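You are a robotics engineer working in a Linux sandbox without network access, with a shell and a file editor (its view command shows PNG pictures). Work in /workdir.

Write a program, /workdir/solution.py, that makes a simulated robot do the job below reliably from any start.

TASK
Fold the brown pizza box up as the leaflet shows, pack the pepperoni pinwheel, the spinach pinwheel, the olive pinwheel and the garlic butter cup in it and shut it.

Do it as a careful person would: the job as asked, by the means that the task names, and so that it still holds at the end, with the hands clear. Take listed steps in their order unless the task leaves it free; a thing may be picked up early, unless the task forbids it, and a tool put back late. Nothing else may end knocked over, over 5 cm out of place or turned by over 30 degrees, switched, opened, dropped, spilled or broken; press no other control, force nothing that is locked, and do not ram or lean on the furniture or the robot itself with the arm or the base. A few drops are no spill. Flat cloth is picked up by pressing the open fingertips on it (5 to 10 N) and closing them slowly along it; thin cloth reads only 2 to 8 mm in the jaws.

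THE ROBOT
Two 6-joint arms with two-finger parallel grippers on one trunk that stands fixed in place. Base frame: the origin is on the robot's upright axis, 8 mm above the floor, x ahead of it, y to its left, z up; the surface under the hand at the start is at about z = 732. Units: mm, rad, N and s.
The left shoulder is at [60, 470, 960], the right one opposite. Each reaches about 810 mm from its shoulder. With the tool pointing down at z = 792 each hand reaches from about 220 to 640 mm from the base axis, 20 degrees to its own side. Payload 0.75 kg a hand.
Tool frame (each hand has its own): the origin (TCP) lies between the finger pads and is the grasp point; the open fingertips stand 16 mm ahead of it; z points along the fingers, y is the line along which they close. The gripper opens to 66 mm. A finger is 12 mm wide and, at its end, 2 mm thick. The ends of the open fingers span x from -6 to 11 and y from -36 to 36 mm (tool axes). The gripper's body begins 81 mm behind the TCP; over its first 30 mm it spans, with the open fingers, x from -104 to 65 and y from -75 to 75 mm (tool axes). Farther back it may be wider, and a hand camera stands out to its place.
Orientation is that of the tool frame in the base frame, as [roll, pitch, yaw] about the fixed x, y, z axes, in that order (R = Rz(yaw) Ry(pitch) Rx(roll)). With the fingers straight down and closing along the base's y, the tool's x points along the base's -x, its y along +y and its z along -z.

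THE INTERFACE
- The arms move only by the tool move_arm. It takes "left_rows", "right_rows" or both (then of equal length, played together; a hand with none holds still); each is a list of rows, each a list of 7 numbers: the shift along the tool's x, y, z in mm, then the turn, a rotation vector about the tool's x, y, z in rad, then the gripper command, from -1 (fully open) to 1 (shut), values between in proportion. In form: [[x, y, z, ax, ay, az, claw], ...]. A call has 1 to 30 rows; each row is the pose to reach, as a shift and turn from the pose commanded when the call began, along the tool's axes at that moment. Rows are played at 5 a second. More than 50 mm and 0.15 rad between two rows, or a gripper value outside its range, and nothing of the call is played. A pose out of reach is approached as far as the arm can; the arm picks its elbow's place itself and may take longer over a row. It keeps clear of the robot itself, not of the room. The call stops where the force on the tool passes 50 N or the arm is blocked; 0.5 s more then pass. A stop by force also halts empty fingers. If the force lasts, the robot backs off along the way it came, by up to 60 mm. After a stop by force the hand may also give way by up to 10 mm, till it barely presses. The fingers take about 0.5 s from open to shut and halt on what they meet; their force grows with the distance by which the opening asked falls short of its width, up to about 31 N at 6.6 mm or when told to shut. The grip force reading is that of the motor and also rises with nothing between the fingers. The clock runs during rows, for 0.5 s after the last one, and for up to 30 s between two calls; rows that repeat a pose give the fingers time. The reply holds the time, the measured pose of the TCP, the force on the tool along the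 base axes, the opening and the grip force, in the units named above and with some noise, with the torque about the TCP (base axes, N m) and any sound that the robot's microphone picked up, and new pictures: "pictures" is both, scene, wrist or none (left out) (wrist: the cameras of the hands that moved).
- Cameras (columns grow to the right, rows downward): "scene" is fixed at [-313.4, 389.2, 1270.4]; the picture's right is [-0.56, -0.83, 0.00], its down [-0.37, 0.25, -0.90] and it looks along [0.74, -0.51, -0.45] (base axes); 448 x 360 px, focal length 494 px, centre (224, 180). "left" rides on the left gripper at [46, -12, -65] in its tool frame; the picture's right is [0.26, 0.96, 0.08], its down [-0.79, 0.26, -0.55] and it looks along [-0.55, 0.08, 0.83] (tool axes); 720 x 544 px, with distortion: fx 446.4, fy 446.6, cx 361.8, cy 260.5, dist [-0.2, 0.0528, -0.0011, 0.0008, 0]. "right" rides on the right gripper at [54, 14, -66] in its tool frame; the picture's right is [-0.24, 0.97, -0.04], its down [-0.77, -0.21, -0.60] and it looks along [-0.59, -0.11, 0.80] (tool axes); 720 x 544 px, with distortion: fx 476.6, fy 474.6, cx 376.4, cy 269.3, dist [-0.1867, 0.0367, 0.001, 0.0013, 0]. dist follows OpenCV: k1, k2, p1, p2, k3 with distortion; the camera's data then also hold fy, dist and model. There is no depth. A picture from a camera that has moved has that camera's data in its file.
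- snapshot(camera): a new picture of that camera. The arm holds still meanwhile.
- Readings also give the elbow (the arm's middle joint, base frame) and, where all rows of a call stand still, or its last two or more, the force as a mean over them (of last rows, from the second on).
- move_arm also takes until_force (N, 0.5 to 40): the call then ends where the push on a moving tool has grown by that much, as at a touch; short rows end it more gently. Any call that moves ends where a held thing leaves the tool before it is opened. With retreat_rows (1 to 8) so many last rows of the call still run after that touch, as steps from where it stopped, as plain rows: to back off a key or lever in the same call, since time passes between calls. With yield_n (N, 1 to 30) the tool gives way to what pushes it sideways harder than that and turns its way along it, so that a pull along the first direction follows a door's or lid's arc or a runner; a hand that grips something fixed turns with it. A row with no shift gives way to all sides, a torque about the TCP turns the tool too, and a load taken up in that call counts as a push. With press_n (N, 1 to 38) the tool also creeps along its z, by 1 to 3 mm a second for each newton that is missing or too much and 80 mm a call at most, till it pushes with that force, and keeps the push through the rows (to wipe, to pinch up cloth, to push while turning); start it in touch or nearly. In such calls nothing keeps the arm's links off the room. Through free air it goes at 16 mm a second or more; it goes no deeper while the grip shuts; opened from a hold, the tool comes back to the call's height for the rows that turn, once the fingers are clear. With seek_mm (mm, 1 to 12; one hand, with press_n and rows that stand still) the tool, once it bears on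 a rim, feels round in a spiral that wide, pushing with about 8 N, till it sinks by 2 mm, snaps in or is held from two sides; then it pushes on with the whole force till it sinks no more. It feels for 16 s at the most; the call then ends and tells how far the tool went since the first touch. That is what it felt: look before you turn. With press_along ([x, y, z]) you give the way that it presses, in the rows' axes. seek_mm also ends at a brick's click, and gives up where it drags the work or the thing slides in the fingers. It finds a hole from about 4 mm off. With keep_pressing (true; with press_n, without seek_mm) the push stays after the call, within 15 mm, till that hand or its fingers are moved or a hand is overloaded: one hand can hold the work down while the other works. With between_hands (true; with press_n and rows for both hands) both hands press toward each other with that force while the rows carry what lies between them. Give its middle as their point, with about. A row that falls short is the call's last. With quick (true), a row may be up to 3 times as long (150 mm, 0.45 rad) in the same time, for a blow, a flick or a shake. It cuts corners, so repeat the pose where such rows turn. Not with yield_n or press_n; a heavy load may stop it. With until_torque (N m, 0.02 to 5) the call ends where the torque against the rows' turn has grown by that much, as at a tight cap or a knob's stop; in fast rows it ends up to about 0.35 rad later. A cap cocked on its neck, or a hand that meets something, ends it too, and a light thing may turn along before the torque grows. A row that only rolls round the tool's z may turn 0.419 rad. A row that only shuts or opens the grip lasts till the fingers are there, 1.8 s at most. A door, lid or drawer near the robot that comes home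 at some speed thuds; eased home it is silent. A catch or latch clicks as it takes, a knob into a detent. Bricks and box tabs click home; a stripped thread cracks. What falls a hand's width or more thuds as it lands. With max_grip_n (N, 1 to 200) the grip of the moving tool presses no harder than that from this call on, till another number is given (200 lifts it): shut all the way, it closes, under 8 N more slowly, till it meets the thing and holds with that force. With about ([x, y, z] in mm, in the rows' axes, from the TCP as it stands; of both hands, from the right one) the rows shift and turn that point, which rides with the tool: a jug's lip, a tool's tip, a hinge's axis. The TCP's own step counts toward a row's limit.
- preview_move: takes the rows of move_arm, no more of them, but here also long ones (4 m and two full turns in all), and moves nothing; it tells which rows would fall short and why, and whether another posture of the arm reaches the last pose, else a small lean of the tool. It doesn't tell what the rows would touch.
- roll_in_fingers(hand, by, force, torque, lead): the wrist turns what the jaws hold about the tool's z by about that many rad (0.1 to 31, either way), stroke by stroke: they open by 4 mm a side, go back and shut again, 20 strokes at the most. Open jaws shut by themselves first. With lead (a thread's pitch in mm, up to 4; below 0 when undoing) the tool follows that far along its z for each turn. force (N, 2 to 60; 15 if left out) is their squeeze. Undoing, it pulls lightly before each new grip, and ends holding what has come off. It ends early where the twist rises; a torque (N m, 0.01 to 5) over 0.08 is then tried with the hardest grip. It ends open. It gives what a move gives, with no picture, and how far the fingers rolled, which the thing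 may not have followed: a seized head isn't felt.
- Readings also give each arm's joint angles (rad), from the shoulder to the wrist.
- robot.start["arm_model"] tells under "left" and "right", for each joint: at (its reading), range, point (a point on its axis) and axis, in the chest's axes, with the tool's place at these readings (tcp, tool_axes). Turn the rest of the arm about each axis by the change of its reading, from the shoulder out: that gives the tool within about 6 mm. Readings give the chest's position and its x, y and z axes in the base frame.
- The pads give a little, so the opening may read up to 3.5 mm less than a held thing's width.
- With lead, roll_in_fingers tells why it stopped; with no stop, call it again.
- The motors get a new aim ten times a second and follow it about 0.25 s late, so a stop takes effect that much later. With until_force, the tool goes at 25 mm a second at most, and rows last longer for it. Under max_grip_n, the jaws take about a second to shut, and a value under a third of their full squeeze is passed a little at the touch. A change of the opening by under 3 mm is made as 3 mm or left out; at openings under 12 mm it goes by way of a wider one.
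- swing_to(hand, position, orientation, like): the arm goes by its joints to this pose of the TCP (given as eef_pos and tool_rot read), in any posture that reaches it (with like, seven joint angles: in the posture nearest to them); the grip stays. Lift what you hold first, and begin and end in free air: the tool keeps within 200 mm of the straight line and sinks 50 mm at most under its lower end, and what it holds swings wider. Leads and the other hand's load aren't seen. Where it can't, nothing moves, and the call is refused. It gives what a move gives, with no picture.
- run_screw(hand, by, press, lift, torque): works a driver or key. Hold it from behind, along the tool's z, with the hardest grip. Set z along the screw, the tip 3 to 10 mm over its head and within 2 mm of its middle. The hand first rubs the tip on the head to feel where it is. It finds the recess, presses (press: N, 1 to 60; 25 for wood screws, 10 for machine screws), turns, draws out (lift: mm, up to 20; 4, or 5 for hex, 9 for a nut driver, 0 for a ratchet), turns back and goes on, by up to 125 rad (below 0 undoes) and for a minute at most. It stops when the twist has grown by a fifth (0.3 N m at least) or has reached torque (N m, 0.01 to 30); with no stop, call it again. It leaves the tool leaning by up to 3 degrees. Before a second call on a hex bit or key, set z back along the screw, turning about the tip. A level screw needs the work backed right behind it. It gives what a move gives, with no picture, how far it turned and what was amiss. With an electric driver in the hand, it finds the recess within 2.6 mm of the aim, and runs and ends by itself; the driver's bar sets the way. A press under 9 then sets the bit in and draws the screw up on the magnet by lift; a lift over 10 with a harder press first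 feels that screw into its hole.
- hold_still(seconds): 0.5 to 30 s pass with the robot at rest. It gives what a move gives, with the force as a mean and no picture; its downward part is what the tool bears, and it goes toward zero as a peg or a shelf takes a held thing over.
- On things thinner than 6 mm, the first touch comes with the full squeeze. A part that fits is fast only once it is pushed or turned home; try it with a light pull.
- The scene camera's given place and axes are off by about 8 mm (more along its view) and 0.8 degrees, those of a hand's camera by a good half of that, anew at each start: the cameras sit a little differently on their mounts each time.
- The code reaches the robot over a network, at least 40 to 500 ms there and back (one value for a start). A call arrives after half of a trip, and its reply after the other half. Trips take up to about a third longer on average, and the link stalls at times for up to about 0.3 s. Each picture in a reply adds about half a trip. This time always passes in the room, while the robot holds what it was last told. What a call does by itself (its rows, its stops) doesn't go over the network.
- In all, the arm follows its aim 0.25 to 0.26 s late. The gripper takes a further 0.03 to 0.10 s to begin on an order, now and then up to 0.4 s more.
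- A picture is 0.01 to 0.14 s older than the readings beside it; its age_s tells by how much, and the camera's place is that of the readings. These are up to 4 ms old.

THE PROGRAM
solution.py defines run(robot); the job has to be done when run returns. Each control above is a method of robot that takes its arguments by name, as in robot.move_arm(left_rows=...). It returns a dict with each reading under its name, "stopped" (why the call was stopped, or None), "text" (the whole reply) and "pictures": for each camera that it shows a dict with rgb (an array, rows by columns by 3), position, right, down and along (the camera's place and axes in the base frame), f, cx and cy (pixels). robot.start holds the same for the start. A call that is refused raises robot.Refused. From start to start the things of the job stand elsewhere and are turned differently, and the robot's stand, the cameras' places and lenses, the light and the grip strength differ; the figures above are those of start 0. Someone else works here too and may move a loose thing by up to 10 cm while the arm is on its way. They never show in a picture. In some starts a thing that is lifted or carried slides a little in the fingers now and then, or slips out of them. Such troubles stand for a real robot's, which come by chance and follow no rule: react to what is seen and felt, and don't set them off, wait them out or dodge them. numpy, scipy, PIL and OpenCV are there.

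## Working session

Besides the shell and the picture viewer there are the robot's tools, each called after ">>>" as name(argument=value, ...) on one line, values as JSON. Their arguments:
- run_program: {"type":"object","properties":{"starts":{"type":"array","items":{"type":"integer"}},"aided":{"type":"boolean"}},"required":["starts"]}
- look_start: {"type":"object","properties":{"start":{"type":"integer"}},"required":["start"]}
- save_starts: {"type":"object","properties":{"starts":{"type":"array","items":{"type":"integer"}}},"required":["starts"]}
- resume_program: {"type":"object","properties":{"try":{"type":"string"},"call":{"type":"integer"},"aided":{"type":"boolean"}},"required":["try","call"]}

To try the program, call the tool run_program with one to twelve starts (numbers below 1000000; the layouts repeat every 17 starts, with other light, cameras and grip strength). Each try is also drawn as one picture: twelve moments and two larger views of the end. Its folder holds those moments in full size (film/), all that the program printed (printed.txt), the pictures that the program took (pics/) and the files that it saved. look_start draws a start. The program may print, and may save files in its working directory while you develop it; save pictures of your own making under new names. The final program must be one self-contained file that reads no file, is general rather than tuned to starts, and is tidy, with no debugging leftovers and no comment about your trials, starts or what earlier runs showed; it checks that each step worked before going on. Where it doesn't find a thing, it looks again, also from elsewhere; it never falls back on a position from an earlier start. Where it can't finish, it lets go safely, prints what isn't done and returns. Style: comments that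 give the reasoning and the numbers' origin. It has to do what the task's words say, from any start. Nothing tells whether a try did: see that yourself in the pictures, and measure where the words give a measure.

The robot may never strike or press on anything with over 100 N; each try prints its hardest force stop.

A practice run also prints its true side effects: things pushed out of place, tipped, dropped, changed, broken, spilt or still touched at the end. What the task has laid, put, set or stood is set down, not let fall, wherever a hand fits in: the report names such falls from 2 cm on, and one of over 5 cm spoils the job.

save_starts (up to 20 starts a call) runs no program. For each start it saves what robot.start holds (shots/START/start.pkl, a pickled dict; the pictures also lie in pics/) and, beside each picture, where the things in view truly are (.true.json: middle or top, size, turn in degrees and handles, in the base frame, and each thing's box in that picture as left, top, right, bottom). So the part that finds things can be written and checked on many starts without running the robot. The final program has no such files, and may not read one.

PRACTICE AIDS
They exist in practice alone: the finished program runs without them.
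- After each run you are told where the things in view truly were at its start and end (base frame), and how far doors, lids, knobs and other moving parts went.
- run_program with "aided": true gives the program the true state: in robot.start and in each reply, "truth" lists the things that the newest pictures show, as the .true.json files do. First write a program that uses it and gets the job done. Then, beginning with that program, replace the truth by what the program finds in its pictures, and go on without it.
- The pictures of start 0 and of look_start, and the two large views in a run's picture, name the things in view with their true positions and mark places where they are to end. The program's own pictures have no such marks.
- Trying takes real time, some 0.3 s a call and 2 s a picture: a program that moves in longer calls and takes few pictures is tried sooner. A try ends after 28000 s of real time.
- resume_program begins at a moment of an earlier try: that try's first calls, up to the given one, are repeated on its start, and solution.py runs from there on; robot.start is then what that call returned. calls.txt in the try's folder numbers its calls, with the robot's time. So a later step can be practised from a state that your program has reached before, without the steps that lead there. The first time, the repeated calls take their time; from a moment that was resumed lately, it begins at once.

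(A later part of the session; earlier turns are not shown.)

```bash
cd /workdir && cat src/10_geom.py src/20_arm.py
```

```text
import cv2
import numpy as np
from scipy.optimize import least_squares
from scipy.spatial.transform import Rotation

HANDS = ("left", "right")
X, Y, Z = np.eye(3)


class Failed(Exception):
    """A step could not be finished; the text says which."""


# --------------------------------------------------------------------------- geometry

def vec(*values):
    return np.array(values, float)


def unit(v):
    return v / (np.linalg.norm(v, axis=-1, keepdims=True) + 1e-12)


def sin(degrees):
    return np.sin(np.radians(degrees))


def cos(degrees):
    return np.cos(np.radians(degrees))


def rot(rotvec):
    return cv2.Rodrigues(np.asarray(rotvec, float))[0]


def turn(axis, degrees):
    return rot(np.asarray(axis, float) * np.radians(degrees))


def rotvec(matrix):
    return Rotation.from_matrix(matrix).as_rotvec()


def frame(axes=np.eye(3), origin=(0, 0, 0)):
    """A rigid pose as a 4 x 4 matrix."""
    pose = np.eye(4)
    pose[:3, :3], pose[:3, 3] = axes, origin
    return pose


def shift(by):
    return frame(origin=by)


def inverse(pose):
    return frame(pose[:3, :3].T, -pose[:3, :3].T @ pose[:3, 3])


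def apply(pose, points):
    return np.asarray(points, float) @ pose[:3, :3].T + pose[:3, 3]


def nudge(change):
    """A small pose change from three shifts in mm and three turns in mrad."""
    return frame(rot(change[3:6] / 1000), change[:3])


def hinge(point, axis, degrees):
    """The turn about a line."""
    axes = turn(axis, degrees)
    return frame(axes, point - axes @ point)


def pointing(along, camera_side):
    """Tool axes with the fingers along one direction and the camera toward another."""
    z = unit(np.asarray(along, float))
    y = unit(np.cross(z, camera_side))
    return np.column_stack([np.cross(y, z), y, z])


# --------------------------------------------------------------------------- arms

OPEN = 66.0
TIP = vec(3, 0, 16.2)  # middle of the shut fingertips in the tool frame


def tip_at(point, axes, side=0.0):
    """The tool pose that puts a fingertip, `side` mm along the tool's y, on a point."""
    return frame(axes, np.asarray(point, float) - axes @ (TIP + side * Y))


class Arm:
    """Kinematics of one arm, with the errors of its joints.

    Joint angles are always as the motors read them. `read_pose` is the pose that the robot
    would report for them, `pose` the true one, which differs by the joints' zero offsets.
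    """

    JOINTS = [0, 1, 3, 4, 5, 6]  # the third of the seven readings is a dummy
    # A joint stops short of its command by sag * load + direction * (drag + load_drag * |load|),
    # in rad, with the load of gravity in N m. Fitted to free moves; the rest is about 1 mm.
    SAG = vec(0, 3.2, 1.6, 12, 2.5, 0) / 1000
    DRAG = vec(2.8, 9, 5.3, 1.9, 4, 2) / 1000
    LOAD_DRAG = vec(0, 1.4, 0.5, 2.2, 0, 0) / 1000
    STIFFNESS = vec(150, 195, 300, 50, 120, 30)  # N m / rad, from pressing on the table

    def __init__(self, name, start):
        model, chest = start["arm_model"][name], np.array(start["chest position"])
        self.name, self.side = name, 1 if name == "left" else -1
        self.zero = np.array(model["at"])[self.JOINTS]
        self.limits = np.array(model["range"])[self.JOINTS] + [0.08, -0.08]
        self.limits[2, 0] = 0.3  # the elbow is straight at 0.2 rad
        self.points = np.array(model["point"])[self.JOINTS] + chest
        self.axes = unit(np.array(model["axis"])[self.JOINTS])
        self.tool = frame(rot(rotvec(np.array(model["tool_axes"]).T)), model["tcp"] + chest)
        self.offsets = np.zeros(6)
        self.read(start)
        self.command = self.read_pose(self.q)  # the pose that the robot was last told
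        self.aim = self.q.copy()  # where the joints are meant to be
        self.heading = np.zeros(6)  # which way each joint went last, -1 to 1
        self.trim = np.zeros(6)  # what the friction model has lately been found to miss
        self.push = np.zeros(3)  # the force that the tool is meant to exert
        self.opening = OPEN

    def read(self, reply):
        read = frame(Rotation.from_euler("xyz", reply[self.name + "_tool_rot"]).as_matrix(),
                     reply[self.name + "_eef_pos"])
        # The pose is reported more finely than the angles, so these are refined from it.
        angles = np.array(reply[self.name + "_joint angles"])[self.JOINTS]
        self.q = self._solve(read, angles, limited=False)[0]
        self.gap = reply[self.name + "_finger_gap"]

    def _chain(self, q):
        """The tool's pose, and each joint's point and axis."""
        axes, origin, points, directions = np.eye(3), np.zeros(3), [], []
        for point, axis, angle in zip(self.points, self.axes, q - self.zero):
            points.append(axes @ point + origin)
            directions.append(axes @ axis)
            axes = axes @ rot(axis * angle)
            origin = points[-1] - axes @ point
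        return frame(axes, origin) @ self.tool, np.array(points), np.array(directions)

    def read_pose(self, q):
        return self._chain(q)[0]

    def pose(self, q=None):
        return self.read_pose((self.q if q is None else q) + self.offsets)

    def _solve(self, target, q, limited=True):
        lever = 200  # mm from wrist to tool: weighs turns against shifts
        for _ in range(40):
            pose, points, axes = self._chain(q)
            error = np.r_[target[:3, 3] - pose[:3, 3], lever * rotvec(target[:3, :3] @ pose[:3, :3].T)]
            if np.linalg.norm(error) < 0.05:
                break
            jacobian = np.vstack([np.cross(axes, pose[:3, 3] - points).T, lever * axes.T])
            step = np.linalg.solve(jacobian.T @ jacobian + 30 * np.eye(6), jacobian.T @ error)
            q = q + step / max(1, np.abs(step).max() / 0.4)
            if limited:
                q = np.clip(q, *self.limits.T)
        return q, np.linalg.norm(error)

    def solve(self, target, near=None):
        """Joint angles for a true pose, and by how many mm they miss it."""
        if near is not None:
            q, miss = self._solve(target, near + self.offsets)
            return q - self.offsets, miss
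        for roll in (0, 2, -2):
            q, miss = self.solve(target, vec(0.7, 0.4, 1.2, 0, 1.2, roll))
            if miss < 0.1:
                break
        return q, miss

    def reaches(self, pose):
        return self.solve(pose)[1] < 0.1

    def lead(self, q, heading, push):
        """How far the command has to lie beyond q to get there and exert this force."""
        pose, points, axes = self._chain(q)
        # Upper arm, forearm and hand: the last joint that bears each, its kg and its middle.
        links = ((1, 0.8, 0.4 * points[1] + 0.6 * points[2]), (2, 0.75, 0.4 * points[2] + 0.6 * points[4]),
                 (5, 0.95, apply(pose, (15, 0, -125))))
        load = sum(9.81e-3 * mass * np.cross(axes, middle - points)[:, 2] * (np.arange(6) <= last)
                   for last, mass, middle in links)
        torque = np.cross(axes, apply(pose, TIP) - points) @ push / 1000
        return self.SAG * load + heading * (self.DRAG + self.LOAD_DRAG * np.abs(load)) + torque / self.STIFFNESS


class Way:
    """A way for one arm from where it is meant to be, as steps of joint angles, opening and force."""

    def __init__(self, arm):
        self.arm = arm
        self.steps = [np.r_[arm.aim, arm.opening, arm.push]]

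    def _add(self, angles, opening, push):
        before = self.steps[-1][6:]
        after = np.r_[before[0] if opening is None else opening, before[1:] if push is None else push]
        for count, q in enumerate(angles, 1):
            self.steps.append(np.r_[q, before + (after - before) * count / len(angles)])
        return self

    def _reach(self, pose, near):
        q, miss = self.arm.solve(pose, near)
        if miss > 3:
            raise Failed(f"the {self.arm.name} hand cannot reach {pose[:3, 3].round()}")
        return q

    def line(self, pose, speed=100, opening=None, push=None):
        """Straight to a true pose at so many mm/s; a turn counts by what it moves at 120 mm."""
        q = self.steps[-1][:6]
        begin = self.arm.pose(q)
        move, spin = pose[:3, 3] - begin[:3, 3], rotvec(begin[:3, :3].T @ pose[:3, :3])
        count = int(max(np.linalg.norm(move), 120 * np.linalg.norm(spin)) * ROWS_PER_S / speed) + 1
        angles = []
        for part in np.arange(1, count + 1) / count:
            q = self._reach(frame(begin[:3, :3] @ rot(spin * part), begin[:3, 3] + move * part), q)
            angles.append(q)
        return self._add(angles, opening, push)

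    def through(self, poses, push=None):
        """One row for each true pose, so that two hands can keep in step."""
        angles = [self.steps[-1][:6]]
        for pose in poses:
            angles.append(self._reach(pose, angles[-1]))
        return self._add(angles[1:], None, push)

    def swing(self, pose, opening=None):
        """By the joints to a true pose; for free air, where the wrist may have to unwind."""
        begin, end = self.steps[-1][:6], self._reach(pose, None)
        count = int(np.abs(end - begin).max() / 0.1) + 1
        return self._add(np.linspace(begin, end, count + 1)[1:], opening, np.zeros(3))

    def stay(self, rows=2, opening=None, push=None):
        return self._add([self.steps[-1][:6]] * rows, opening, push)

    def by(self, move, speed=100, opening=None, push=None):
        return self.line(shift(move) @ self.end, speed, opening, push)

    @property
    def end(self):
        return self.arm.pose(self.steps[-1][:6])


ROWS_PER_S, ROWS_PER_CALL = 5, 30


class Rig:
    """Plays ways on the robot and keeps the arms' readings."""

    def __init__(self, robot):
        self.robot = robot
        self.arms = {name: Arm(name, robot.start) for name in HANDS}
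        self.reply = robot.start
        self.heard = ""

    def _take(self, reply):
        self.reply = reply
        self.heard += reply["text"]
        for arm in self.arms.values():
            arm.read(reply)
        if reply["stopped"] or "out of reach" in reply["text"]:
            raise Failed(reply["stopped"] or "a pose was out of reach")

    def anchor(self, arm, rise=3):
        """Rows are relative to a command that is never reported; an absolute move makes it known."""
        target = shift(rise * Z) @ arm.read_pose(arm.q)
        angles = Rotation.from_matrix(target[:3, :3]).as_euler("xyz")
        self._take(self.robot.swing_to(hand=arm.name, position=target[:3, 3].tolist(), orientation=angles.tolist(),
                                       like=np.insert(arm.q, 2, 0).tolist()))
        arm.command, arm.aim, arm.trim, arm.push = target, arm.q.copy(), np.zeros(6), np.zeros(3)

    @staticmethod
    def _commands(way, length):
        """The commands, as joint angles and opening, that make the arm follow a way."""
        arm, steps = way.arm, way.steps + way.steps[-1:] * (length - len(way.steps))
        commands = [np.r_[arm._solve(arm.command, arm.aim, limited=False)[0], arm.opening]]
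        for before, step in zip(steps, steps[1:]):
            change = step[:6] - before[:6]
            arm.heading = np.clip(arm.heading + change / 0.002, -1, 1)
            arm.trim = arm.trim * np.exp(-np.abs(change).max() / 0.3)
            commands.append(np.r_[step[:6] + arm.lead(step[:6], arm.heading, step[7:]) + arm.trim, step[6]])
        arm.aim, arm.opening, arm.push = steps[-1][:6], steps[-1][6], steps[-1][7:]
        return np.array(commands)

    def play(self, *ways, **options):
        """Plays one way, or one for each arm together."""
        length = max(len(way.steps) for way in ways)
        commands = {way.arm: self._commands(way, length) for way in ways}
        rows = {arm: [] for arm in commands}
        for index in range(1, length):
            jumps = [inverse(arm.read_pose(c[index - 1, :6])) @ arm.read_pose(c[index, :6])
                     for arm, c in commands.items()]
            # A row may be 50 mm and 0.15 rad long.
            parts = 1 + int(max(max(np.linalg.norm(jump[:3, 3]) / 45, np.linalg.norm(rotvec(jump[:3, :3])) / 0.14)
                                for jump in jumps))
            for arm, c in commands.items():
                rows[arm] += [(arm.read_pose(row[:6]), row[6])
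                              for row in np.linspace(c[index - 1], c[index], parts + 1)[1:]]
        for first in range(0, len(rows[ways[0].arm]), ROWS_PER_CALL):
            call = {}
            for arm in rows:
                batch, back = rows[arm][first:first + ROWS_PER_CALL], inverse(arm.command)
                call[arm.name + "_rows"] = [
                    np.r_[(back @ pose)[:3, 3], rotvec((back @ pose)[:3, :3]),
                          np.clip(1 - 2 * opening / OPEN, -1, 1)].tolist() for pose, opening in batch]
                arm.command = batch[-1][0]
            self._take(self.robot.move_arm(**call, **options))

    def wait(self, seconds):
        self._take(self.robot.hold_still(seconds=seconds))

    def settle(self, arm, within=0.8):
        """In free air, corrects what is left between where the fingertips are and are meant to be."""
        for _ in range(3):
            if np.linalg.norm(apply(arm.pose(), TIP) - apply(arm.pose(arm.aim), TIP)) < within:
                return
            error = arm.aim - arm.q
            # A joint that has gone too far has to cross its dead band before it comes back.
            back = (error * arm.heading < 0) & (np.abs(error) > 0.002)
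            arm.heading = np.where(back, 0.7 * np.sign(error), arm.heading)
            arm.trim = np.where(back, 0, arm.trim + error)
            self.play(Way(arm).stay(1))
```

```bash
cd /workdir && cat src/30_cam.py src/40_box.py
```

```text
# --------------------------------------------------------------------------- cameras

def sample(image, pixels, outside=0):
    return cv2.remap(image, np.asarray(pixels, np.float32).reshape(len(pixels), -1, 2), None, cv2.INTER_LINEAR,
                     borderValue=outside).reshape(pixels.shape[:-1] + image.shape[2:])


def peak(profiles):
    """For each row of odd length: the place of its maximum from the middle, to a fraction, and its height."""
    rows, index = np.arange(len(profiles)), profiles[:, 1:-1].argmax(1) + 1
    before, top, after = (profiles[rows, index + k] for k in (-1, 0, 1))
    fraction = np.clip(0.5 * (before - after) / (before - 2 * top + after - 1e-9), -1, 1)
    return index + fraction - profiles.shape[1] // 2, top


def reported_pose(picture):
    axes = np.column_stack([picture["right"], picture["down"], picture["along"]])
    return frame(rot(rotvec(axes)), picture["position"])


class View:
    """One picture with its lens and the camera's pose."""

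    def __init__(self, picture):
        self.rgb = cv2.GaussianBlur(picture["rgb"].astype(np.float32), (0, 0), 0.8)
        self.focal = vec(picture["f"], picture.get("fy", picture["f"]))
        self.centre = vec(picture["cx"], picture["cy"])
        self.dist = np.array(picture.get("dist", np.zeros(5)), float)
        self.pose = reported_pose(picture)
        logs = np.log(self.rgb + 8)
        self.warmth = logs[..., 0] - logs[..., 2]  # tells brown card from the grey table, in shade too
        self.light = logs.mean(2)
        self.blind = np.zeros(self.light.shape, np.float32)

    def project(self, points, pose=None):
        local = apply(inverse(self.pose if pose is None else pose), points)
        x, y = (local[..., k] / np.maximum(local[..., 2], 1) for k in (0, 1))
        k1, k2, p1, p2 = self.dist[:4]
        r2 = np.minimum(x * x + y * y, 2.5)  # the lens model holds no farther out
        gain = 1 + k1 * r2 + k2 * r2 * r2
        bent = np.stack([x * gain + 2 * p1 * x * y + p2 * (r2 + 2 * x * x),
                         y * gain + 2 * p2 * x * y + p1 * (r2 + 2 * y * y)], -1)
        return np.clip(bent * self.focal + self.centre, -5000, 5000)

    def across(self, points, tangents, pose=None):
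        """The pixels of points on edges, and the unit normals of those edges in the picture."""
        pixels = self.project(points, pose)
        along = unit(self.project(points + 0.2 * tangents, pose) - pixels)
        return pixels, np.column_stack([along[:, 1], -along[:, 0]])


def finger_outline(side, gap):
    """Points and tangents on the three edges that outline a fingertip for its camera (tool frame).

    The corners and slopes were fitted to pictures of the fingers from many camera mounts.
    """
    near, far = vec(8, gap / 2 + 0.15, 16.2), vec(-2, gap / 2 + 0.15, 16.2)
    edges = ((far + 36 * vec(-0.34, 0.09, -1), far, 14), (far, near, 8),
             (near + 2 * Y, near + 2 * Y + 30 * vec(0.22, 0.41, -1), 14))
    points = np.vstack([a + (b - a) * np.linspace(0.1, 0.9, count)[:, None] for a, b, count in edges])
    tangents = np.vstack([np.tile(unit(b - a), (count, 1)) for a, b, count in edges])
    return points * (1, side, 1), tangents * (1, side, 1) * side


def finger_hull(side, gap, step=10):
    """The four corners of a finger's cross-section, every so many mm from its tip (tool frame)."""
    return np.array([(x, side * (gap / 2 + y), TIP[2] - back) for back in range(0, 61, step)
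                     for x in (-2 - 0.34 * back - 0.5 * max(0, back - 40), 8 + 0.22 * back)
                     for y in (0.09 * back, 2 + 0.41 * back)])


class HandCamera:
    """A hand's camera and how it sits on the tool."""

    def __init__(self, rig, arm):
        self.rig, self.arm = rig, arm
        self.reported_mount = inverse(arm.read_pose(arm.q)) @ reported_pose(rig.reply["pictures"][arm.name])
        self.mount = self.reported_mount

    def view(self, picture):
        view = View(picture)
        view.camera, view.gap = self, self.arm.gap
        view.q = self.arm._solve(view.pose @ inverse(self.reported_mount), self.arm.q, limited=False)[0]
        self.place(view)
        return view

    def place(self, view):
        """Gives a view the true pose of its camera and masks the fingers in it."""
        view.pose = self.arm.pose(view.q) @ self.mount
        view.blind[:] = 0
        for side in (1, -1):
            corners = view.project(finger_hull(side, view.gap), self.mount).astype(np.int32)
            for first in range(0, len(corners) - 4, 4):
                cv2.fillConvexPoly(view.blind, cv2.convexHull(corners[first:first + 8]), 1)
        view.blind = cv2.dilate(view.blind, np.ones((11, 11), np.uint8))

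    def look(self):
        return self.view(self.rig.robot.snapshot(camera=self.arm.name)["pictures"][self.arm.name])

    def finger_edges(self, view):
        """Where the fingertips' outlines are in a picture: points, their pixels and the edges' normals."""
        found = []
        for side in (1, -1):
            points, tangents = finger_outline(side, view.gap)
            pixels, normals = view.across(points, tangents, self.mount)
            # The reported mount is off by up to 10 mm, which is 50 px at the fingertips.
            moved = pixels + np.mgrid[-56:57:2, -56:57:2].reshape(2, -1).T[:, None]
            contrast = sample(view.light, moved + 4 * normals) - sample(view.light, moved - 4 * normals)
            pixels = moved[np.clip(contrast, -0.5, 0.5).sum(1).argmax()]
            profiles = sample(view.rgb.max(2), pixels[:, None] + normals[:, None] * np.arange(-12, 13)[:, None])
            offset, height = peak(profiles[:, 2:] - profiles[:, :-2])
            clear = height > 15
            found.append((points[clear], (pixels + normals * offset[:, None])[clear], normals[clear]))
        return [np.vstack(part) for part in zip(*found)]


# --------------------------------------------------------------------------- the box

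# The box's frame: the origin is the middle of its floor, half way through the card; x points to
# the side that is far from the robot, y to the front wall, z up. All figures are those of the
# flat blank, measured in rectified pictures.
HALF_CARD = 1.5
SIDE, SIDE_EDGE = 91.0, 141.5
EAR = 93.5
FRONT, WALL_TOP, INNER, INNER_EDGE = 97.0, 147.3, 154.4, 202.0
BACK, LID, FLAP, FLAP_EDGE = -97.0, -147.5, -329.0, -371.0
WING, WING_EDGE = 86.3, 128.2


def _panels():
    """Name: (parent, a point on the crease, its axis, the convex outline, the outline's cut edges)."""
    def band(x0, y0, x1, y1):
        return [(-x0, y0), (x0, y0), (x1, y1), (-x1, y1)]

    panels = {
        "floor": (None, (0, 0), X, band(SIDE, BACK, SIDE, FRONT), ()),
        "front": ("floor", (0, FRONT), X, band(92.5, FRONT, 92.5, WALL_TOP), (1, 3)),
        "top": ("front", (0, WALL_TOP), X, band(88, WALL_TOP, 88, INNER), ()),
        "inner": ("top", (0, INNER), X, band(88, INNER, 85.5, INNER_EDGE), (1, 2, 3)),
        "back": ("floor", (0, BACK), -X, band(SIDE, BACK, SIDE, LID), (1, 3)),
        "lid": ("back", (0, LID), -X, band(WING, LID, WING, FLAP), ()),
        "flap": ("lid", (0, FLAP), -X, band(81, FLAP, 70, FLAP_EDGE), (1, 2, 3)),
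    }
    for name, s in (("far", 1), ("near", -1)):
        half = {
            "side": ("floor", (SIDE, 0), -s * Y, [(SIDE, -EAR), (SIDE_EDGE, -EAR), (SIDE_EDGE, EAR), (SIDE, EAR)], (1,)),
            "front ear": (name + " side", (0, EAR), X,
                          [(94, EAR), (139.3, EAR), (139.3, 133), (130, 152), (94, 152)], (1, 2, 3, 4)),
            "back ear": (name + " side", (0, -EAR), -X,
                         [(94, -EAR), (139.3, -EAR), (139.3, -131), (130, -150), (94, -150)], (1, 2, 3, 4)),
            "wing": ("lid", (WING, 0), -s * Y, [(WING, -322), (WING, -152.5), (101, -160), (112, -171), (121, -185),
                                                (WING_EDGE, -200), (WING_EDGE, -305.7)], (1, 2, 3, 4, 5, 6)),
        }
        for part, (parent, point, axis, outline, cuts) in half.items():
            panels[f"{name} {part}"] = (parent, (s * point[0], point[1]), axis, [(s * x, y) for x, y in outline], cuts)
    return panels


class Panel:
    def __init__(self, parent, point, axis, outline, cuts):
        self.parent, self.point, self.axis, self.cuts = parent, vec(*point, 0), axis, cuts
        self.corners = np.array([(x, y, 0.0) for x, y in outline])
        self.sides = np.roll(self.corners, -1, 0) - self.corners
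        normals = unit(np.cross(self.sides, Z))
        self.normals = normals * np.sign(((self.corners - self.corners.mean(0)) * normals).sum(1))[:, None]

    def outside_by(self, points):
        """How far points in the panel's plane lie outside its outline; below 0 inside."""
        return (points @ self.normals.T - (self.corners * self.normals).sum(1)).max(-1)


PANELS = {name: Panel(*data) for name, data in _panels().items()}


class Box:
    """Where the box stands, and how far each crease is folded, in degrees."""

    def __init__(self, pose, angles=None):
        self.pose = pose
        self.angles = dict(angles or dict.fromkeys(PANELS, 0.0))

    def folded(self, angles):
        return Box(self.pose, {**self.angles, **angles})

    def panel(self, name):
        """The pose that takes a panel from the flat blank to where it is."""
        panel = PANELS[name]
        if panel.parent is None:
            return self.pose
        return self.panel(panel.parent) @ hinge(panel.point, panel.axis, self.angles[name])
```

```bash
cd /workdir && cat src/70_job.py
```

```text
# --------------------------------------------------------------------------- the job

SET = 0.6
BENCH_X, BENCH_Z = 186, 858  # the robot keeps its hands out of x < 175, z < 850; the rest is for joint offsets


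def hand_corners(pose):
    """Corners of the hand's rail, its camera and the housing opposite."""
    blocks = (((-33, 33), (-75, 75), (-110, -81)), ((40, 65), (-26, 26), (-85, -58)),
              ((-104, -55), (-24, 24), (-135, -93)))
    return apply(pose, [(x, y, z) for xs, ys, zs in blocks for x in xs for y in ys for z in zs])


def clear_of_bench(pose):
    corners = hand_corners(pose)
    return not np.any((corners[:, 0] < BENCH_X) & (corners[:, 2] < BENCH_Z))


def leaning(toward, degrees, camera_side):
    """Tool axes with the fingers down and the hand's body leaning toward a level direction."""
    return pointing(-sin(degrees) * unit(toward) - cos(degrees) * Z, camera_side)


class Job:
    def __init__(self, robot):
        self.rig = Rig(robot)
        self.left, self.right = (self.rig.arms[name] for name in HANDS)
        self.cameras = {arm: HandCamera(self.rig, arm) for arm in (self.left, self.right)}
        self.play = self.rig.play
        self.box = None
        self.parked = []
        self.springback = 18

    @property
    def table(self):
        return self.box.pose[2, 3] - HALF_CARD

    def rest_way(self, arm):
        way = Way(arm)
        if way.end[2, 3] < self.table + 110:
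            way.by(-way.end[:3, 2] * 5, push=0 * Z)
            toward = unit((arm.points[0] - way.end[:3, 3]) * (1, 1, 0))
            way.by((self.table + 110 - way.end[2, 3]) * Z + 10 * toward, 150)
        return way.swing(frame(pointing(-Z, -Y), (350, arm.side * 330, 930)))

    # ---- food

    def grasps(self, arm, point):
        """Tool poses that take a round thing at this point by its sides, the most upright first."""
        inward = unit((arm.points[0] - point) * (1, 1, 0))
        for lean in (0, 8, -8, 16, -16, 24, 30):
            for yaw in (0, 25, -25, 50, -50, 75, -75):
                back = turn(Z, yaw) @ inward
                axes = leaning(back, lean, back)
                pose = frame(axes, point - axes @ vec(3, 0, 6))
                if clear_of_bench(pose) and all(arm.reaches(shift(up * Z - 12 * inward) @ pose) for up in (0, 60)):
                    yield pose

    def plan_carry(self, arm, source, targets, height):
        grasps = list(self.grasps(arm, source))
        for target in targets:
            a, b = ((p - arm.points[0])[:2] for p in (source, target))
            for grasp in grasps:
                for extra in (0, 30, -30, 60, -60):
                    yaw = np.degrees(np.arctan2(b[1], b[0]) - np.arctan2(a[1], a[0])) + extra
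                    place = shift(target - source) @ hinge(source, Z, yaw) @ grasp
                    try:
                        way = Way(arm).swing(grasp)
                        first = len(way.steps)
                        way.by(height * Z).line(shift(height * Z) @ place, 300).line(place)
                    except Failed:
                        continue
                    if clear_of_bench(place) and min(step[4] for step in way.steps[first:]) > 0.2:
                        return grasp, place, target
        raise Failed("no way to carry")

    def carry(self, arm, source, targets, height=28):
        for _ in range(4):
            grasp, place, target = self.plan_carry(arm, source, targets, height)
            self.play(Way(arm).swing(shift(60 * Z) @ grasp, OPEN).line(shift(35 * Z) @ grasp))
            seen = self.food_near(arm, source)
            moved, source = seen - source, seen
            if np.linalg.norm(moved) < 6:
                break
        grasp = shift(moved) @ grasp
        self.play(Way(arm).line(shift(25 * Z) @ grasp, 30).line(grasp, 40))
        self.play(Way(arm).stay(1, opening=0).stay(4), max_grip_n=2)
        self.note(f"grip {arm.gap} {self.rig.reply[arm.name + '_grasp_force']}")
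        self.play(Way(arm).by(height * Z, 60).line(shift(height * Z) @ place, 150).stay(1).line(place, 40))
        self.play(Way(arm).stay(1, opening=OPEN).stay(2).by(60 * Z))
        return target

    def clear_table(self):
        self.outward = max(0, self.box.pose[0, 3] - 412)
        food = self.find_food()
        food.sort(key=lambda p: -p[1])

        def free(places):
            points = [vec(x, y, self.table + 14) for x, y in places]
            return [p for p in points if all(np.linalg.norm(p - other) > 76 for other in food + self.parked)]

        while food:
            point = food.pop(0)
            if next(self.grasps(self.left, point), None) is None:
                self.play(self.rest_way(self.left))
                point = self.carry(self.right, point, free((x, y) for y in (20, 70, 120) for x in (370, 450)))
                self.play(self.rest_way(self.right))
            self.parked.append(self.carry(self.left, point, free((x, y) for y in (385, 470) for x in (570, 490, 410))))
        self.play(self.rest_way(self.left))

    # ---- holding and moving the box

    def over(self, arm, pose, opening=OPEN, height=75):
        """A way that lifts the hand over the walls and brings it above a pose."""
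        way = Way(arm).stay(2 if arm.push.any() else 1, push=0 * Z)
        if np.linalg.norm(way.end[:3, 3] - pose[:3, 3]) < 20:
            height = 15
        lifted = [shift(max(0, self.table + height - apply(p, TIP)[2]) * Z) @ p for p in (way.end, pose)]
        way.line(lifted[0]).stay(1)
        if np.abs(arm.solve(lifted[1])[0] - arm.aim).max() < 1:
            return way.line(lifted[1], 150, opening).stay(1)
        return way.by(30 * Z).swing(shift(30 * Z) @ lifted[1], opening).stay(1).line(lifted[1])

    def hold(self, arm, x, y, lean=32, force=18, brace=0 * X):
        """Presses the box on the table with both fingertips, which keep it from turning."""
        behind = Y * arm.side
        pose = self.box.pose @ tip_at((x, y, HALF_CARD + 5 * sin(lean)), leaning(behind, lean, -behind))
        way = self.over(arm, pose).line(shift(12 * Z) @ pose).line(pose, 30).stay(2, push=-force * Z)
        self.play(way.stay(1, push=self.box.pose[:3, :3] @ brace - force * Z))

    def end_contact(self, arm, clearance=0):
        """The tool pose, in the box's frame, with the fingertips on the table against this arm's end of the box."""
        name, edge, wall, lean = ("front", INNER_EDGE, FRONT, 30) if arm is self.left else ("flap", FLAP_EDGE, FLAP, 7)
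        y = abs(edge) if self.box.angles[name] < 45 else abs(wall) + HALF_CARD
        return tip_at((15, arm.side * (y + clearance), -1), leaning(arm.side * Y, lean, -X), arm.side * OPEN / 2)

    def move_box(self, x, y, yaw):
        """Slides the box to a place between the fingertips of both hands."""
        for _ in range(6):
            self.look(self.right)
            begin = self.box.pose
            move, spin = vec(x, y, begin[2, 3]) - begin[:3, 3], yaw - np.degrees(rotvec(begin[:3, :3])[2])
            if abs(move[0]) < 10 and abs(move[1]) < 15 and abs(spin) < 3:
                return
            arms = [self.right, self.left]
            if not self.left.reaches(shift(-15 * Y) @ begin @ self.end_contact(self.left)):
                arms, move, spin = [self.right], 70 * begin[:3, 1], 0
            beside = {arm: begin @ self.end_contact(arm, 10) for arm in arms}
            self.play(*(self.over(arm, beside[arm]).line(shift(12 * Z) @ beside[arm]).line(beside[arm], 30)
                        .stay(2, push=-6 * Z) for arm in arms))
            rows = int((np.linalg.norm(move) + 6 * abs(spin)) / 8) + 2
            path = [frame(turn(Z, spin * part) @ begin[:3, :3], begin[:3, 3] + move * part)
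                    for part in np.linspace(0, 1, rows)]
            ways = []
            for arm in arms:
                contact = self.end_contact(arm)
                drag = 4 * unit(((path[-1] - begin) @ contact)[:3, 3])
                way = Way(arm).through([begin @ self.end_contact(arm, gap) for gap in (7, 4, 2, 0)])
                grip = -5 * arm.side * begin[:3, 1] - 5 * Z
                ways.append(way.stay(3, push=grip).stay(1, push=grip + drag).through([pose @ contact for pose in path]))
            self.play(*ways)
            self.box.pose = path[-1]
            for arm in arms:
                self.trace(arm, "moved")
            self.play(*(Way(arm).line(path[-1] @ self.end_contact(arm, 10), 30, push=-2 * Z).by(80 * Z, push=0 * Z)
                        for arm in arms))
        raise Failed("the box does not slide to where both hands reach it")

    # ---- folding

    def crease(self, name, along):
        """A frame on a crease: x points out along the unfolded panel, z to where it folds."""
        panel = PANELS[name]
        out = np.cross(Z, panel.axis)
        axes = np.column_stack([out, np.cross(Z, out), Z])
        return self.box.panel(panel.parent) @ frame(axes, panel.point + np.abs(panel.axis) * along)

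    def scoop(self, name, along, camera_side, lean=12):
        """A function that gives the pose with the outer fingertip at (out, up) from a crease."""
        crease = self.crease(name, along)
        axes = leaning(crease[:3, 0], lean, self.box.pose[:3, :3] @ camera_side)
        side = OPEN / 2 * np.sign(axes[:, 1] @ crease[:3, 0])
        return lambda out, up: tip_at(apply(crease, (out, 0, up)), axes, side)

    def prise_up(self, arm, name, length, along, camera_side, to=36, force=13):
        crease, aside = self.crease(name, along), self.box.pose[:3, :3] @ camera_side
        axes, outward = crease[:3, :3], crease[:3, 0]

        def at(angle, lean, tilt, yaw, off=0 * X):
            slopes = np.tan(np.radians((lean, tilt, yaw)))
            tool = pointing(slopes[1] * aside - slopes[0] * outward - Z, aside - slopes[2] * outward)
            edge = apply(crease, turn(-Y, angle) @ (length, 0, -HALF_CARD) + off)
            return tip_at(edge - 5 * tool[:, 0], tool, OPEN / 2 * np.sign(tool[:, 1] @ outward))

        corner, stepped, under = (10, 0, 14), (10, 15, 14), (16, 15, -5)
        way = self.over(arm, at(0, *corner, 7 * X)).line(at(0, *corner, (7, 0, 14)))
        way.line(at(0, *corner, 7 * X), 30).stay(2, push=-8 * Z)
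        way.line(at(0, *corner), 15).stay(5, push=axes @ (-force, 0, -8))
        way.line(at(0, *corner, Z), 1, push=-force * outward).line(at(0, *corner, 3.7 * Z), 5, push=axes @ (-force, 0, 1))
        self.play(way)
        self.play(Way(arm).line(at(0, *stepped, 4 * Z), 15).stay(2).line(at(0, *under, 4.5 * Z), 15))
        way = Way(arm).stay(2, push=axes @ (-8, 0, 1))
        for angle in np.linspace(np.degrees(7 / length), to, 8):
            way.line(at(angle, *under), 6 + angle / 3, push=axes @ turn(-Y, angle) @ (-8, 0, 3))
        self.play(way)
        self.rig.wait(3)
        self.trace(arm, "prised", name, along)
        self.play(Way(arm).by((length * (1 - cos(to)) + 12) * outward, 30, push=0 * Z))
        self.box.angles[name] = to / 2

    def touching(self, name, angle, pose, hull):
        """Moves a pose along a panel's normal till a finger just touches its outer face."""
        panel = self.box.folded({name: angle}).panel(name)
        local = apply(inverse(panel) @ pose, hull)
        pose = shift(-(local[PANELS[name].outside_by(local) < 0, 2].max() + HALF_CARD) * panel[:3, 2]) @ pose
        return pose @ shift(-max(0, self.table + 3 - apply(pose, hull)[:, 2].min()) * Z)

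    def bend(self, arm, name, at, radius, to, opening=OPEN, force=4, dwell=8):
        """Pushes a panel round its crease, keeps it there till the crease has set, and lets it back."""
        axes, begin = self.crease(name, 0)[:3, :3], self.box.angles[name]
        hull = finger_hull(np.sign(at(radius, 0)[:3, 1] @ axes @ (1, 0, -1)), opening, 1)

        def pose(angle):
            return self.touching(name, angle, at(radius * cos(angle), radius * sin(angle)), hull)

        def off(angle):
            return shift(12 * unit(axes @ turn(-Y, angle) @ -Z * (1, 1, 0))) @ pose(angle)

        way = self.over(arm, off(begin), opening, 70 if opening < OPEN else 30).line(off(begin)).stay(1)
        for angle in np.linspace(begin, to, int((to - begin) / 8) + 2):
            way.line(pose(angle), 50, push=axes @ turn(-Y, angle) @ (-2 * force * max(0, 1 - angle / 60), 0, force))
        self.play(way, max_grip_n=200)
        self.rig.wait(dwell)
        self.trace(arm, f"pushed to {to}", name, 0)
        way, rest = Way(arm), SET * to
        for angle in np.linspace(to, rest - 8, 5)[1:]:
            way.line(pose(angle), 60, push=0 * Z)
        way.line(off(rest - 8))
        self.play(way.by((self.table + 75 - apply(way.end, TIP)[2]) * Z))
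        self.box.angles[name] = rest

    def lift_edge(self, arm, name, length, along, camera_side):
        self.play(self.over(arm, self.scoop(name, along, camera_side)(length, 0)))
        for force in (13, 13, 15, 17, 15, 17):
            self.look(arm)
            if self.box.angles[name] > 10:
                return
            self.prise_up(arm, name, length, along, camera_side, force=force)
        raise Failed(f"the {name} does not come off the table")

    def raise_panel(self, arm, name, length, alongs, camera_side, to):
        self.lift_edge(arm, name, length, alongs[0], camera_side)
        self.bend(arm, name, self.scoop(name, alongs[1], camera_side), length - 13, to)
        self.look(arm)

    def raise_sides(self):
        for name, side, x, place in (("far side", 1, -25, (375, 105, 0)),
                                     ("near side", -1, 15, (414 + self.outward, 20, -9))):
            if self.box.angles[name] > 70:
                continue
            self.move_box(*place)
            self.hold(self.right, x, -6, brace=6 * side * X)
            self.raise_panel(self.left, name, SIDE_EDGE - SIDE, (45, 82), -Y, 140)

    def fold_ear(self, arm, name):
        behind, opening = self.box.pose[:3, 1] * arm.side, 32
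        crease = self.crease(name, np.sign(PANELS[name].corners[0, 0]) * (SIDE + 14))

        def at(out, up):
            outside = unit(crease[:3, :3] @ (up, 0, -out))
            axes = leaning((outside + 0.5 * behind) * (1, 1, 0), 14, -behind)
            return tip_at(apply(crease, (out, 0, up)), axes, -opening / 2 * np.sign(axes[:, 1] @ crease[:3, 2]))

        self.bend(arm, name, at, 45, 140, opening, force=1)
        self.look(arm)

    def fold_ears(self):
        self.move_box(410, 20, -9)
        for folder, holder, end, y in ((self.left, self.right, "front", -30), (self.right, self.left, "back", 12)):
            self.play(self.rest_way(folder))
            self.hold(holder, 0, y, force=12)
            for side in ("far", "near"):
                self.fold_ear(folder, f"{side} {end} ear")

    def raise_front(self):
        arm, length = self.left, INNER_EDGE - FRONT
        self.play(self.rest_way(arm))
        self.hold(self.right, 0, -20)
        self.play(self.over(arm, self.scoop("front", 0, -X)(length, 0)))
        self.look(arm)
        self.prise_up(arm, "front", length, 0, -X, to=24, force=8)
        self.look(arm)
        at, inward = self.scoop("front", 0, -X), -self.box.pose[:3, 1]
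        out, _, up = apply(inverse(self.crease("front", 0)) @ self.box.panel("inner"), (0, INNER_EDGE, 0))
        way = Way(arm).line(at(out + 12, max(2, up - 18))).line(at(out - 5, max(2, up - 18)), 40)
        way.line(at(70, 25), 50, push=2 * inward).line(at(35, 42), 50).line(at(0, 42), 50, push=6 * inward)
        self.play(way)
        self.rig.wait(8)
        self.trace(arm, "front up", "front")
        self.look(arm)
        self.play(Way(arm).line(at(100, 50), 70, push=0 * Z))

    def roll_over(self):
        arm, crease = self.left, self.crease("front", 0)
        axes = pointing(-Z, -self.box.pose[:3, 0])
        inward = -self.box.pose[:3, 1]

        def at(out, up, opening=OPEN):
            return tip_at(apply(crease, (out + opening / 2, 0, up)), axes)

        self.play(Way(arm).by(60 * Z).line(at(75, 112)).line(at(65, 66)).line(at(0, 68), 40, push=5 * inward))
        self.trace(arm, "up", "front")
        self.look(arm)
        for out, up, opening, push in ((-17, 68, OPEN, 5 * inward), (-29, 62, OPEN, 3 * inward - 3 * Z),
                                       (-36, 50, OPEN, -4 * Z), (-36, 36, 60, -3 * Z), (-27, 25, 40, 0 * Z),
                                       (-17, 18, 22, 0 * Z)):
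            self.play(Way(arm).line(at(out, up, opening), 25, opening, push), max_grip_n=200)
            self.trace(arm, f"roll {out} {up}", "front")
            self.look(arm)
        self.play(Way(arm).line(at(-3.5, 16, 0), 15, 0).stay(3))
        self.look(arm)
        self.play(Way(arm).stay(2, opening=40).by(70 * Z))
        self.look(arm)
```

```bash
cd /workdir && cat dev/dbg.py dev/cal_tmp.py dev/dev.py
```

```text
import pickle, zlib
np.set_printoptions(precision=1, suppress=True, linewidth=200)
TN={'left side':'far side','right side':'near side','left front ear':'far front ear','right front ear':'near front ear','left back ear':'far back ear','right back ear':'near back ear','front wall':'front','wall top':'top','inner wall':'inner','back wall':'back','lid':'lid','left lid wing':'far wing','right lid wing':'near wing','lid flap':'flap'}
AB={'far side':'fS','near side':'nS','far front ear':'fFE','near front ear':'nFE','far back ear':'fBE','near back ear':'nBE','far wing':'fW','near wing':'nW'}
def true_box(truth, prev=None):
    T={t['name']:t for t in truth}; ang=dict(prev.angles) if prev else dict.fromkeys(PANELS,0.)
    for a,b in TN.items():
        if 'brown pizza box '+a in T: ang[b]=T['brown pizza box '+a]['now']
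    if 'brown pizza box' in T:
        b=T['brown pizza box']; pose=frame(turn(Z,b['yaw']-180),b['centre']); tilt=b['tilt']
    else: pose=prev.pose if prev else np.eye(4); tilt=-1
    if tilt==0:
        b0=Box(np.eye(4),ang); P=[np.zeros(3)]; Q=[b['centre']]
        for a,n in TN.items():
            t=T.get('brown pizza box '+a)
            if t and PANELS[n].parent=='floor': P.append(PANELS[n].point); Q.append(t['pivot'])
            elif t and n in('top','inner','lid','flap') and abs(ang['front' if n in('top','inner') else 'back'])<1: P.append(apply(b0.panel(n),PANELS[n].point)); Q.append(t['pivot'])
        r=least_squares(lambda x:np.r_[(apply(pose@nudge(np.r_[x[:3],0,0,x[3]]),P)-Q).ravel(),x[3]*.06],np.zeros(4)).x; pose=pose@nudge(np.r_[r[:3],0,0,r[3]])
    B=Box(pose,ang); B.tilt=tilt; B.seen=[b for a,b in TN.items() if 'brown pizza box '+a in T]
    return B
class Spy:
    """Wraps the robot: logs every reply, keeps the truth."""
    def __init__(s, robot):
        s.r=robot; s.start=robot.start; s.Refused=robot.Refused; s.n=0; s.log=[]; s.tb=None; s.last=robot.start; s.note('start',{},robot.start); s.n=0
    def note(s,name,kw,o):
        s.n+=1
        if o.get('truth'): s.tb=true_box(o['truth'],s.tb); s.truth=o['truth']
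        if 'clock' in o: s.last=o
        odd=[l for l in o['text'].split('\n') if not l.startswith(('left_','right_','chest','clock','left joints','right joints','taken','pictures','stops so far'))]
        if odd: print('   #',s.n,odd)
    def __getattr__(s,name):
        def f(**kw):
            o=getattr(s.r,name)(**kw); s.note(name,kw,o); return o
        return f
    def say(s,tag=''):
        b=s.tb
        if b is None: print(f'[{s.n} {s.last["clock"]:.0f}s] {tag}'); return
        print(f'[{s.n} {s.last["clock"]:.0f}s] {tag} |',*b.pose[:3,3].round().astype(int),'yaw %.0f'%np.degrees(rotvec(b.pose[:3,:3])[2]),f'tilt {b.tilt}' if b.tilt else '',' '.join(f'{AB.get(k,k)}{"=" if k in b.seen else "?"}{v:.0f}' for k,v in b.angles.items() if abs(v)>.7))
def flat_edges(view, pose, rng):
    P=[];N=[]
    for name,pn in PANELS.items():
        for i in pn.cuts:
            if name in ('front','back') or ('ear' in name and i==4): continue
            n=max(1,int(np.linalg.norm(pn.sides[i])/5))
            for f in (np.arange(n)+.5)/n:
                p=pn.corners[i]+pn.sides[i]*f
                if name=='inner' and i==2:
                    if 30<abs(p[0])<70:
                        if not 36<abs(p[0])<64: continue
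                        p=p+3*Y
                P.append(p); N.append(pn.normals[i])
    P=apply(pose,P); N=np.array(N)@pose[:3,:3].T
    P[:,2]+=np.where(((view.pose[:3,3]-P)*N).sum(1)>0,-1.5,1.5)
    uv,n=view.across(P,np.cross(Z,N)); n*=np.sign(((view.project(P+N*.5)-uv)*n).sum(1))[:,None]
    g=uv[:,None]+n[:,None]*np.arange(-rng,rng+1.)[:,None]
    pr=sample(view.warmth,g); bad=sample(view.blind,g,1)
    d=(pr[:,:-2]-pr[:,2:])*((bad[:,:-2]+bad[:,2:])==0); off,hh=peak(d); ok=(hh>.05)&(bad[:,rng-3:rng+4].sum(1)==0)
    return apply(inverse(pose),P[ok]),(uv+n*off[:,None])[ok],n[ok]
def calibrate(rig,cams,pose):
    views=[]
    for h,sg in (('right',-1),('left',1)):
        arm=rig.arms[h]; oth=rig.arms['left' if h=='right' else 'right']
        rig.play(Way(oth).swing(frame(pointing(-Z,-X),(330,-sg*450,960))))
        for T in survey_poses(cams[h],pose):
            rig.play(Way(arm).swing(T).stay(1)); views.append(cams[h].look())
    FE=[v.camera.finger_edges(v) for v in views]
    x=np.zeros(28); pose0=pose
    def unpack(x):
        for i,h in enumerate(HANDS):
            rig.arms[h].offsets=x[12*i:12*i+6]/1000; cams[h].mount=cams[h].reported_mount@nudge(x[12*i+6:12*i+12])
        return pose0@nudge(np.r_[x[24:27],0,0,x[27]])
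    sig=np.r_[np.tile([8,6,6,25,25,25,3.5,3.5,3.5,6,6,6],2),50,50,50,100]
    for rng,sc in ((50,15),(30,6),(16,3),(8,1.5),(5,.7)):
        E=[flat_edges(v,pose,rng) for v in views]
        def res(x):
            B=unpack(x); out=[x/sig*sc*2]
            for v,(P,m,n),(Pf,mf,nf) in zip(views,E,FE):
                out.append(((v.project(apply(B,P),v.camera.arm.pose(v.q)@v.camera.mount)-m)*n).sum(1))
                out.append(((v.project(Pf,v.camera.mount)-mf)*nf).sum(1)*.3)
            return np.concatenate(out)
        r=least_squares(res,x,loss='soft_l1',f_scale=sc,max_nfev=12); x=r.x; pose=unpack(x)
        for v in views: v.camera.place(v)
    print('cal med %.2f'%np.median(abs(r.fun)),x[:12],x[12:24],x[24:],[len(e[0]) for e in E])
    print('CAL=',x[:24].round(2).tolist()); print('POSE=',pose.round(5).tolist())
    return pose
def setup(robot,CAL=None):
    spy=Spy(robot); rig=Rig(spy)
    if 'left' not in rig.reply['pictures'] or 'right' not in rig.reply['pictures']:
        rig.reply=dict(rig.reply,pictures={h:spy.snapshot(camera=h)['pictures'][h] for h in HANDS})
    cams={h:HandCamera(rig,rig.arms[h]) for h in HANDS}
    for i,h in enumerate(HANDS):
        rig.arms[h].opening=rig.arms[h].gap
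        rig.anchor(rig.arms[h])
        if CAL: x=np.array(CAL); rig.arms[h].offsets=x[12*i:12*i+6]/1000; cams[h].mount=cams[h].reported_mount@nudge(x[12*i+6:12*i+12])
    return spy,rig,cams

def looking_at(camera,wrist,target,roll):
    mount,eye=camera.mount,wrist
    for _ in range(6):
        along=unit(target-eye)
        back=(camera.arm.points[0]-wrist)*(1,1,0)-300*Z
        axes=turn(along,roll)@pointing(along,back)@pointing(mount[:3,2],X).T
        pose=frame(axes,wrist+200*axes[:,2]); eye=apply(pose,mount[:3,3])
    return pose
def survey_poses(camera,pose):
    sh=camera.arm.points[0]*(1,1,0)
    target=apply(pose,(0,np.clip(apply(inverse(pose),sh)[1]/5,-20,100),0))
    out=(target-sh)*(1,1,0); d=np.linalg.norm(out)
    for roll,short,aside,height in ((-145,120,0,1180),(-75,40,-10,1090),(0,-60,0,1150),(0,200,0,1090),(75,40,10,1090),(145,200,0,1090)):
        wrist=sh+turn(Z,aside)@unit(out)*np.clip(min(d,640)-short,230,520)+height*Z
        wrist[0]=min(wrist[0],470)
        T=looking_at(camera,wrist,target,roll)
        if camera.arm.solve(T)[1]<.1: yield T
import os,sys,traceback,base64
class Dev(Job):
    """Truth-driven perception, logging and checkpoints."""
    def __init__(s,robot):
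        s.spy=robot if type(robot).__name__=='MR' else Spy(robot)
        if not all(h in s.spy.start['pictures'] for h in HANDS):
            s.spy.start=dict(s.spy.start,pictures={h:s.spy.snapshot(camera=h)['pictures'][h] for h in HANDS})
        super().__init__(s.spy); s.E=np.eye(4); s.nv=0; s.outward=0
    def note(s,t): s.spy.say(t)
    def trace(s,a,t,name=None,along=0):
        F=inverse(s.crease(name,along) if name else s.box.pose); sd=a.gap/2*np.sign((F@a.pose())[0,1]) if name else 0
        s.spy.say(f"  {t} tip {apply(F@a.pose(),TIP+sd*Y)} aim {apply(F@a.pose(a.aim),TIP+sd*Y)} F {np.array(s.rig.reply[a.name+'_force']).round()} oF {np.linalg.norm(s.rig.reply[('left' if a is s.right else 'right')+'_force']):.0f} gap {a.gap:.0f}")
    def calibrate(s):
        t=s.spy.tb.pose; s.box=Box(calibrate(s.rig,{a.name:c for a,c in s.cameras.items()},t)); s.E=s.box.pose@inverse(t)
        s.play(s.rest_way(s.left),s.rest_way(s.right))
    def tfood(s): return {t['name']:vec(*apply(s.E,t['centre'])[:2],s.table+14) for t in s.spy.truth if 'pinw' in t['name'] or 'cup' in t['name']}
    def find_food(s):
        s.spy.snapshot(camera='scene'); f=s.tfood()
        for p in ((330,100,950),(450,150,950)):
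            if len(f)<4: s.play(Way(s.left).swing(frame(pointing(-Z,-X),p))); s.keep(s.left,'food'); f.update(s.tfood())
        return list(f.values())
    def keep(s,arm,tag):
        pic=s.spy.snapshot(camera=arm.name)['pictures'][arm.name]; v=s.cameras[arm].view(pic); s.nv+=1
        pickle.dump(dict(pic=pic,pose=v.pose,blind=v.blind>0,tpose=s.E@s.spy.tb.pose,tang=s.spy.tb.angles,seen=s.spy.tb.seen,pose0=s.box.pose,ang0=s.box.angles,hands={a.name:(a.pose(),a.gap) for a in s.cameras},arm=arm.name,truth=s.spy.truth,E=s.E),open(f'v{s.spy.n+BASE:04d}_{tag}.pkl','wb'))
    def food_near(s,arm,p):
        s.keep(arm,'food'); return min(s.tfood().values(),key=lambda q:np.linalg.norm(q-p))
    def look(s,arm,*a,**k):
        s.spy.snapshot(camera='scene'); s.keep(arm,'box'); t=s.spy.tb
        s.box=Box(s.E@t.pose,{k:(t.angles[k] if k in t.seen else v) for k,v in s.box.angles.items()}); s.spy.say('L')
    def state(s): return dict(cal={a.name:(a.offsets,inverse(c.reported_mount)@c.mount,a.command,a.aim,a.heading,a.trim,a.push,a.opening) for a,c in s.cameras.items()},box=s.box and (s.box.pose,s.box.angles),other={k:getattr(s,k) for k in ('E','parked','outward')})
    def restore(s,st):
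        for a,c in s.cameras.items(): a.offsets,m,a.command,a.aim,a.heading,a.trim,a.push,a.opening=st['cal'][a.name]; c.mount=c.reported_mount@m
        s.box=st['box'] and Box(*st['box']); s.__dict__.update(st['other'])
def run(robot):
    try:
        j=Dev(robot)
        if STATE: j.restore(pickle.loads(base64.b64decode(STATE)))
        else:
            for a in j.cameras: j.rig.anchor(a)
        for st in STEPS:
            print('STEP',st,'call',j.spy.n+BASE); getattr(j,st)()
            j.rig._take(j.spy.hold_still(seconds=.5))
            pickle.dump((j.spy.n+BASE,j.state()),open(f'after_{st}.pkl','wb'))
        j.spy.say('END')
    except Exception: print(traceback.format_exc()[-1200:])
    print(' '*3500)
```

```bash
cd /workdir && ls runs | tail -12; ls runs/033_start7 runs/033_start7/film; ls runs/032_start7 | head -60; nproc; free -g
```

```text
024_start7
025_start7
026_start7
027_start7
028_start7
029_start7
030_start14
030_start7
031_start14
031_start7
032_start7
033_start7
runs/033_start7:
after_fold_ears.pkl
after_raise_front.pkl
after_roll_over.pkl
calls.txt
film
film.png
pics
printed.txt
solution.py
v0142_box.pkl
v0148_box.pkl
v0157_box.pkl
v0163_box.pkl
v0173_box.pkl
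v0179_box.pkl
v0185_box.pkl
v0193_box.pkl
v0197_box.pkl
v0202_box.pkl
v0205_box.pkl
v0208_box.pkl
v0211_box.pkl
v0214_box.pkl
v0217_box.pkl
v0220_box.pkl
v0223_box.pkl
v0226_box.pkl

runs/033_start7/film:
00_155s.png
01_188s.png
02_224s.png
03_286s.png
04_342s.png
05_389s.png
06_437s.png
07_499s.png
08_555s.png
09_572s.png
10_578s.png
11_586s.png
after_fold_ears.pkl
after_raise_front.pkl
after_raise_sides.pkl
after_roll_over.pkl
calls.txt
film
film.png
pics
printed.txt
solution.py
v0063_box.pkl
v0069_box.pkl
v0074_box.pkl
v0079_box.pkl
v0084_box.pkl
v0091_box.pkl
v0096_box.pkl
v0098_box.pkl
v0105_box.pkl
v0110_box.pkl
v0115_box.pkl
v0120_box.pkl
v0125_box.pkl
v0132_box.pkl
v0137_box.pkl
v0140_box.pkl
v0146_box.pkl
v0151_box.pkl
v0160_box.pkl
v0165_box.pkl
v0174_box.pkl
v0179_box.pkl
v0185_box.pkl
v0192_box.pkl
v0196_box.pkl
v0201_box.pkl
v0204_box.pkl
v0207_box.pkl
v0210_box.pkl
v0213_box.pkl
v0216_box.pkl
v0219_box.pkl
v0222_box.pkl
v0225_box.pkl
2
               total        used        free      shared  buff/cache   available
Mem:               3           0           3           0           0           3
Swap:              0           0           0
```

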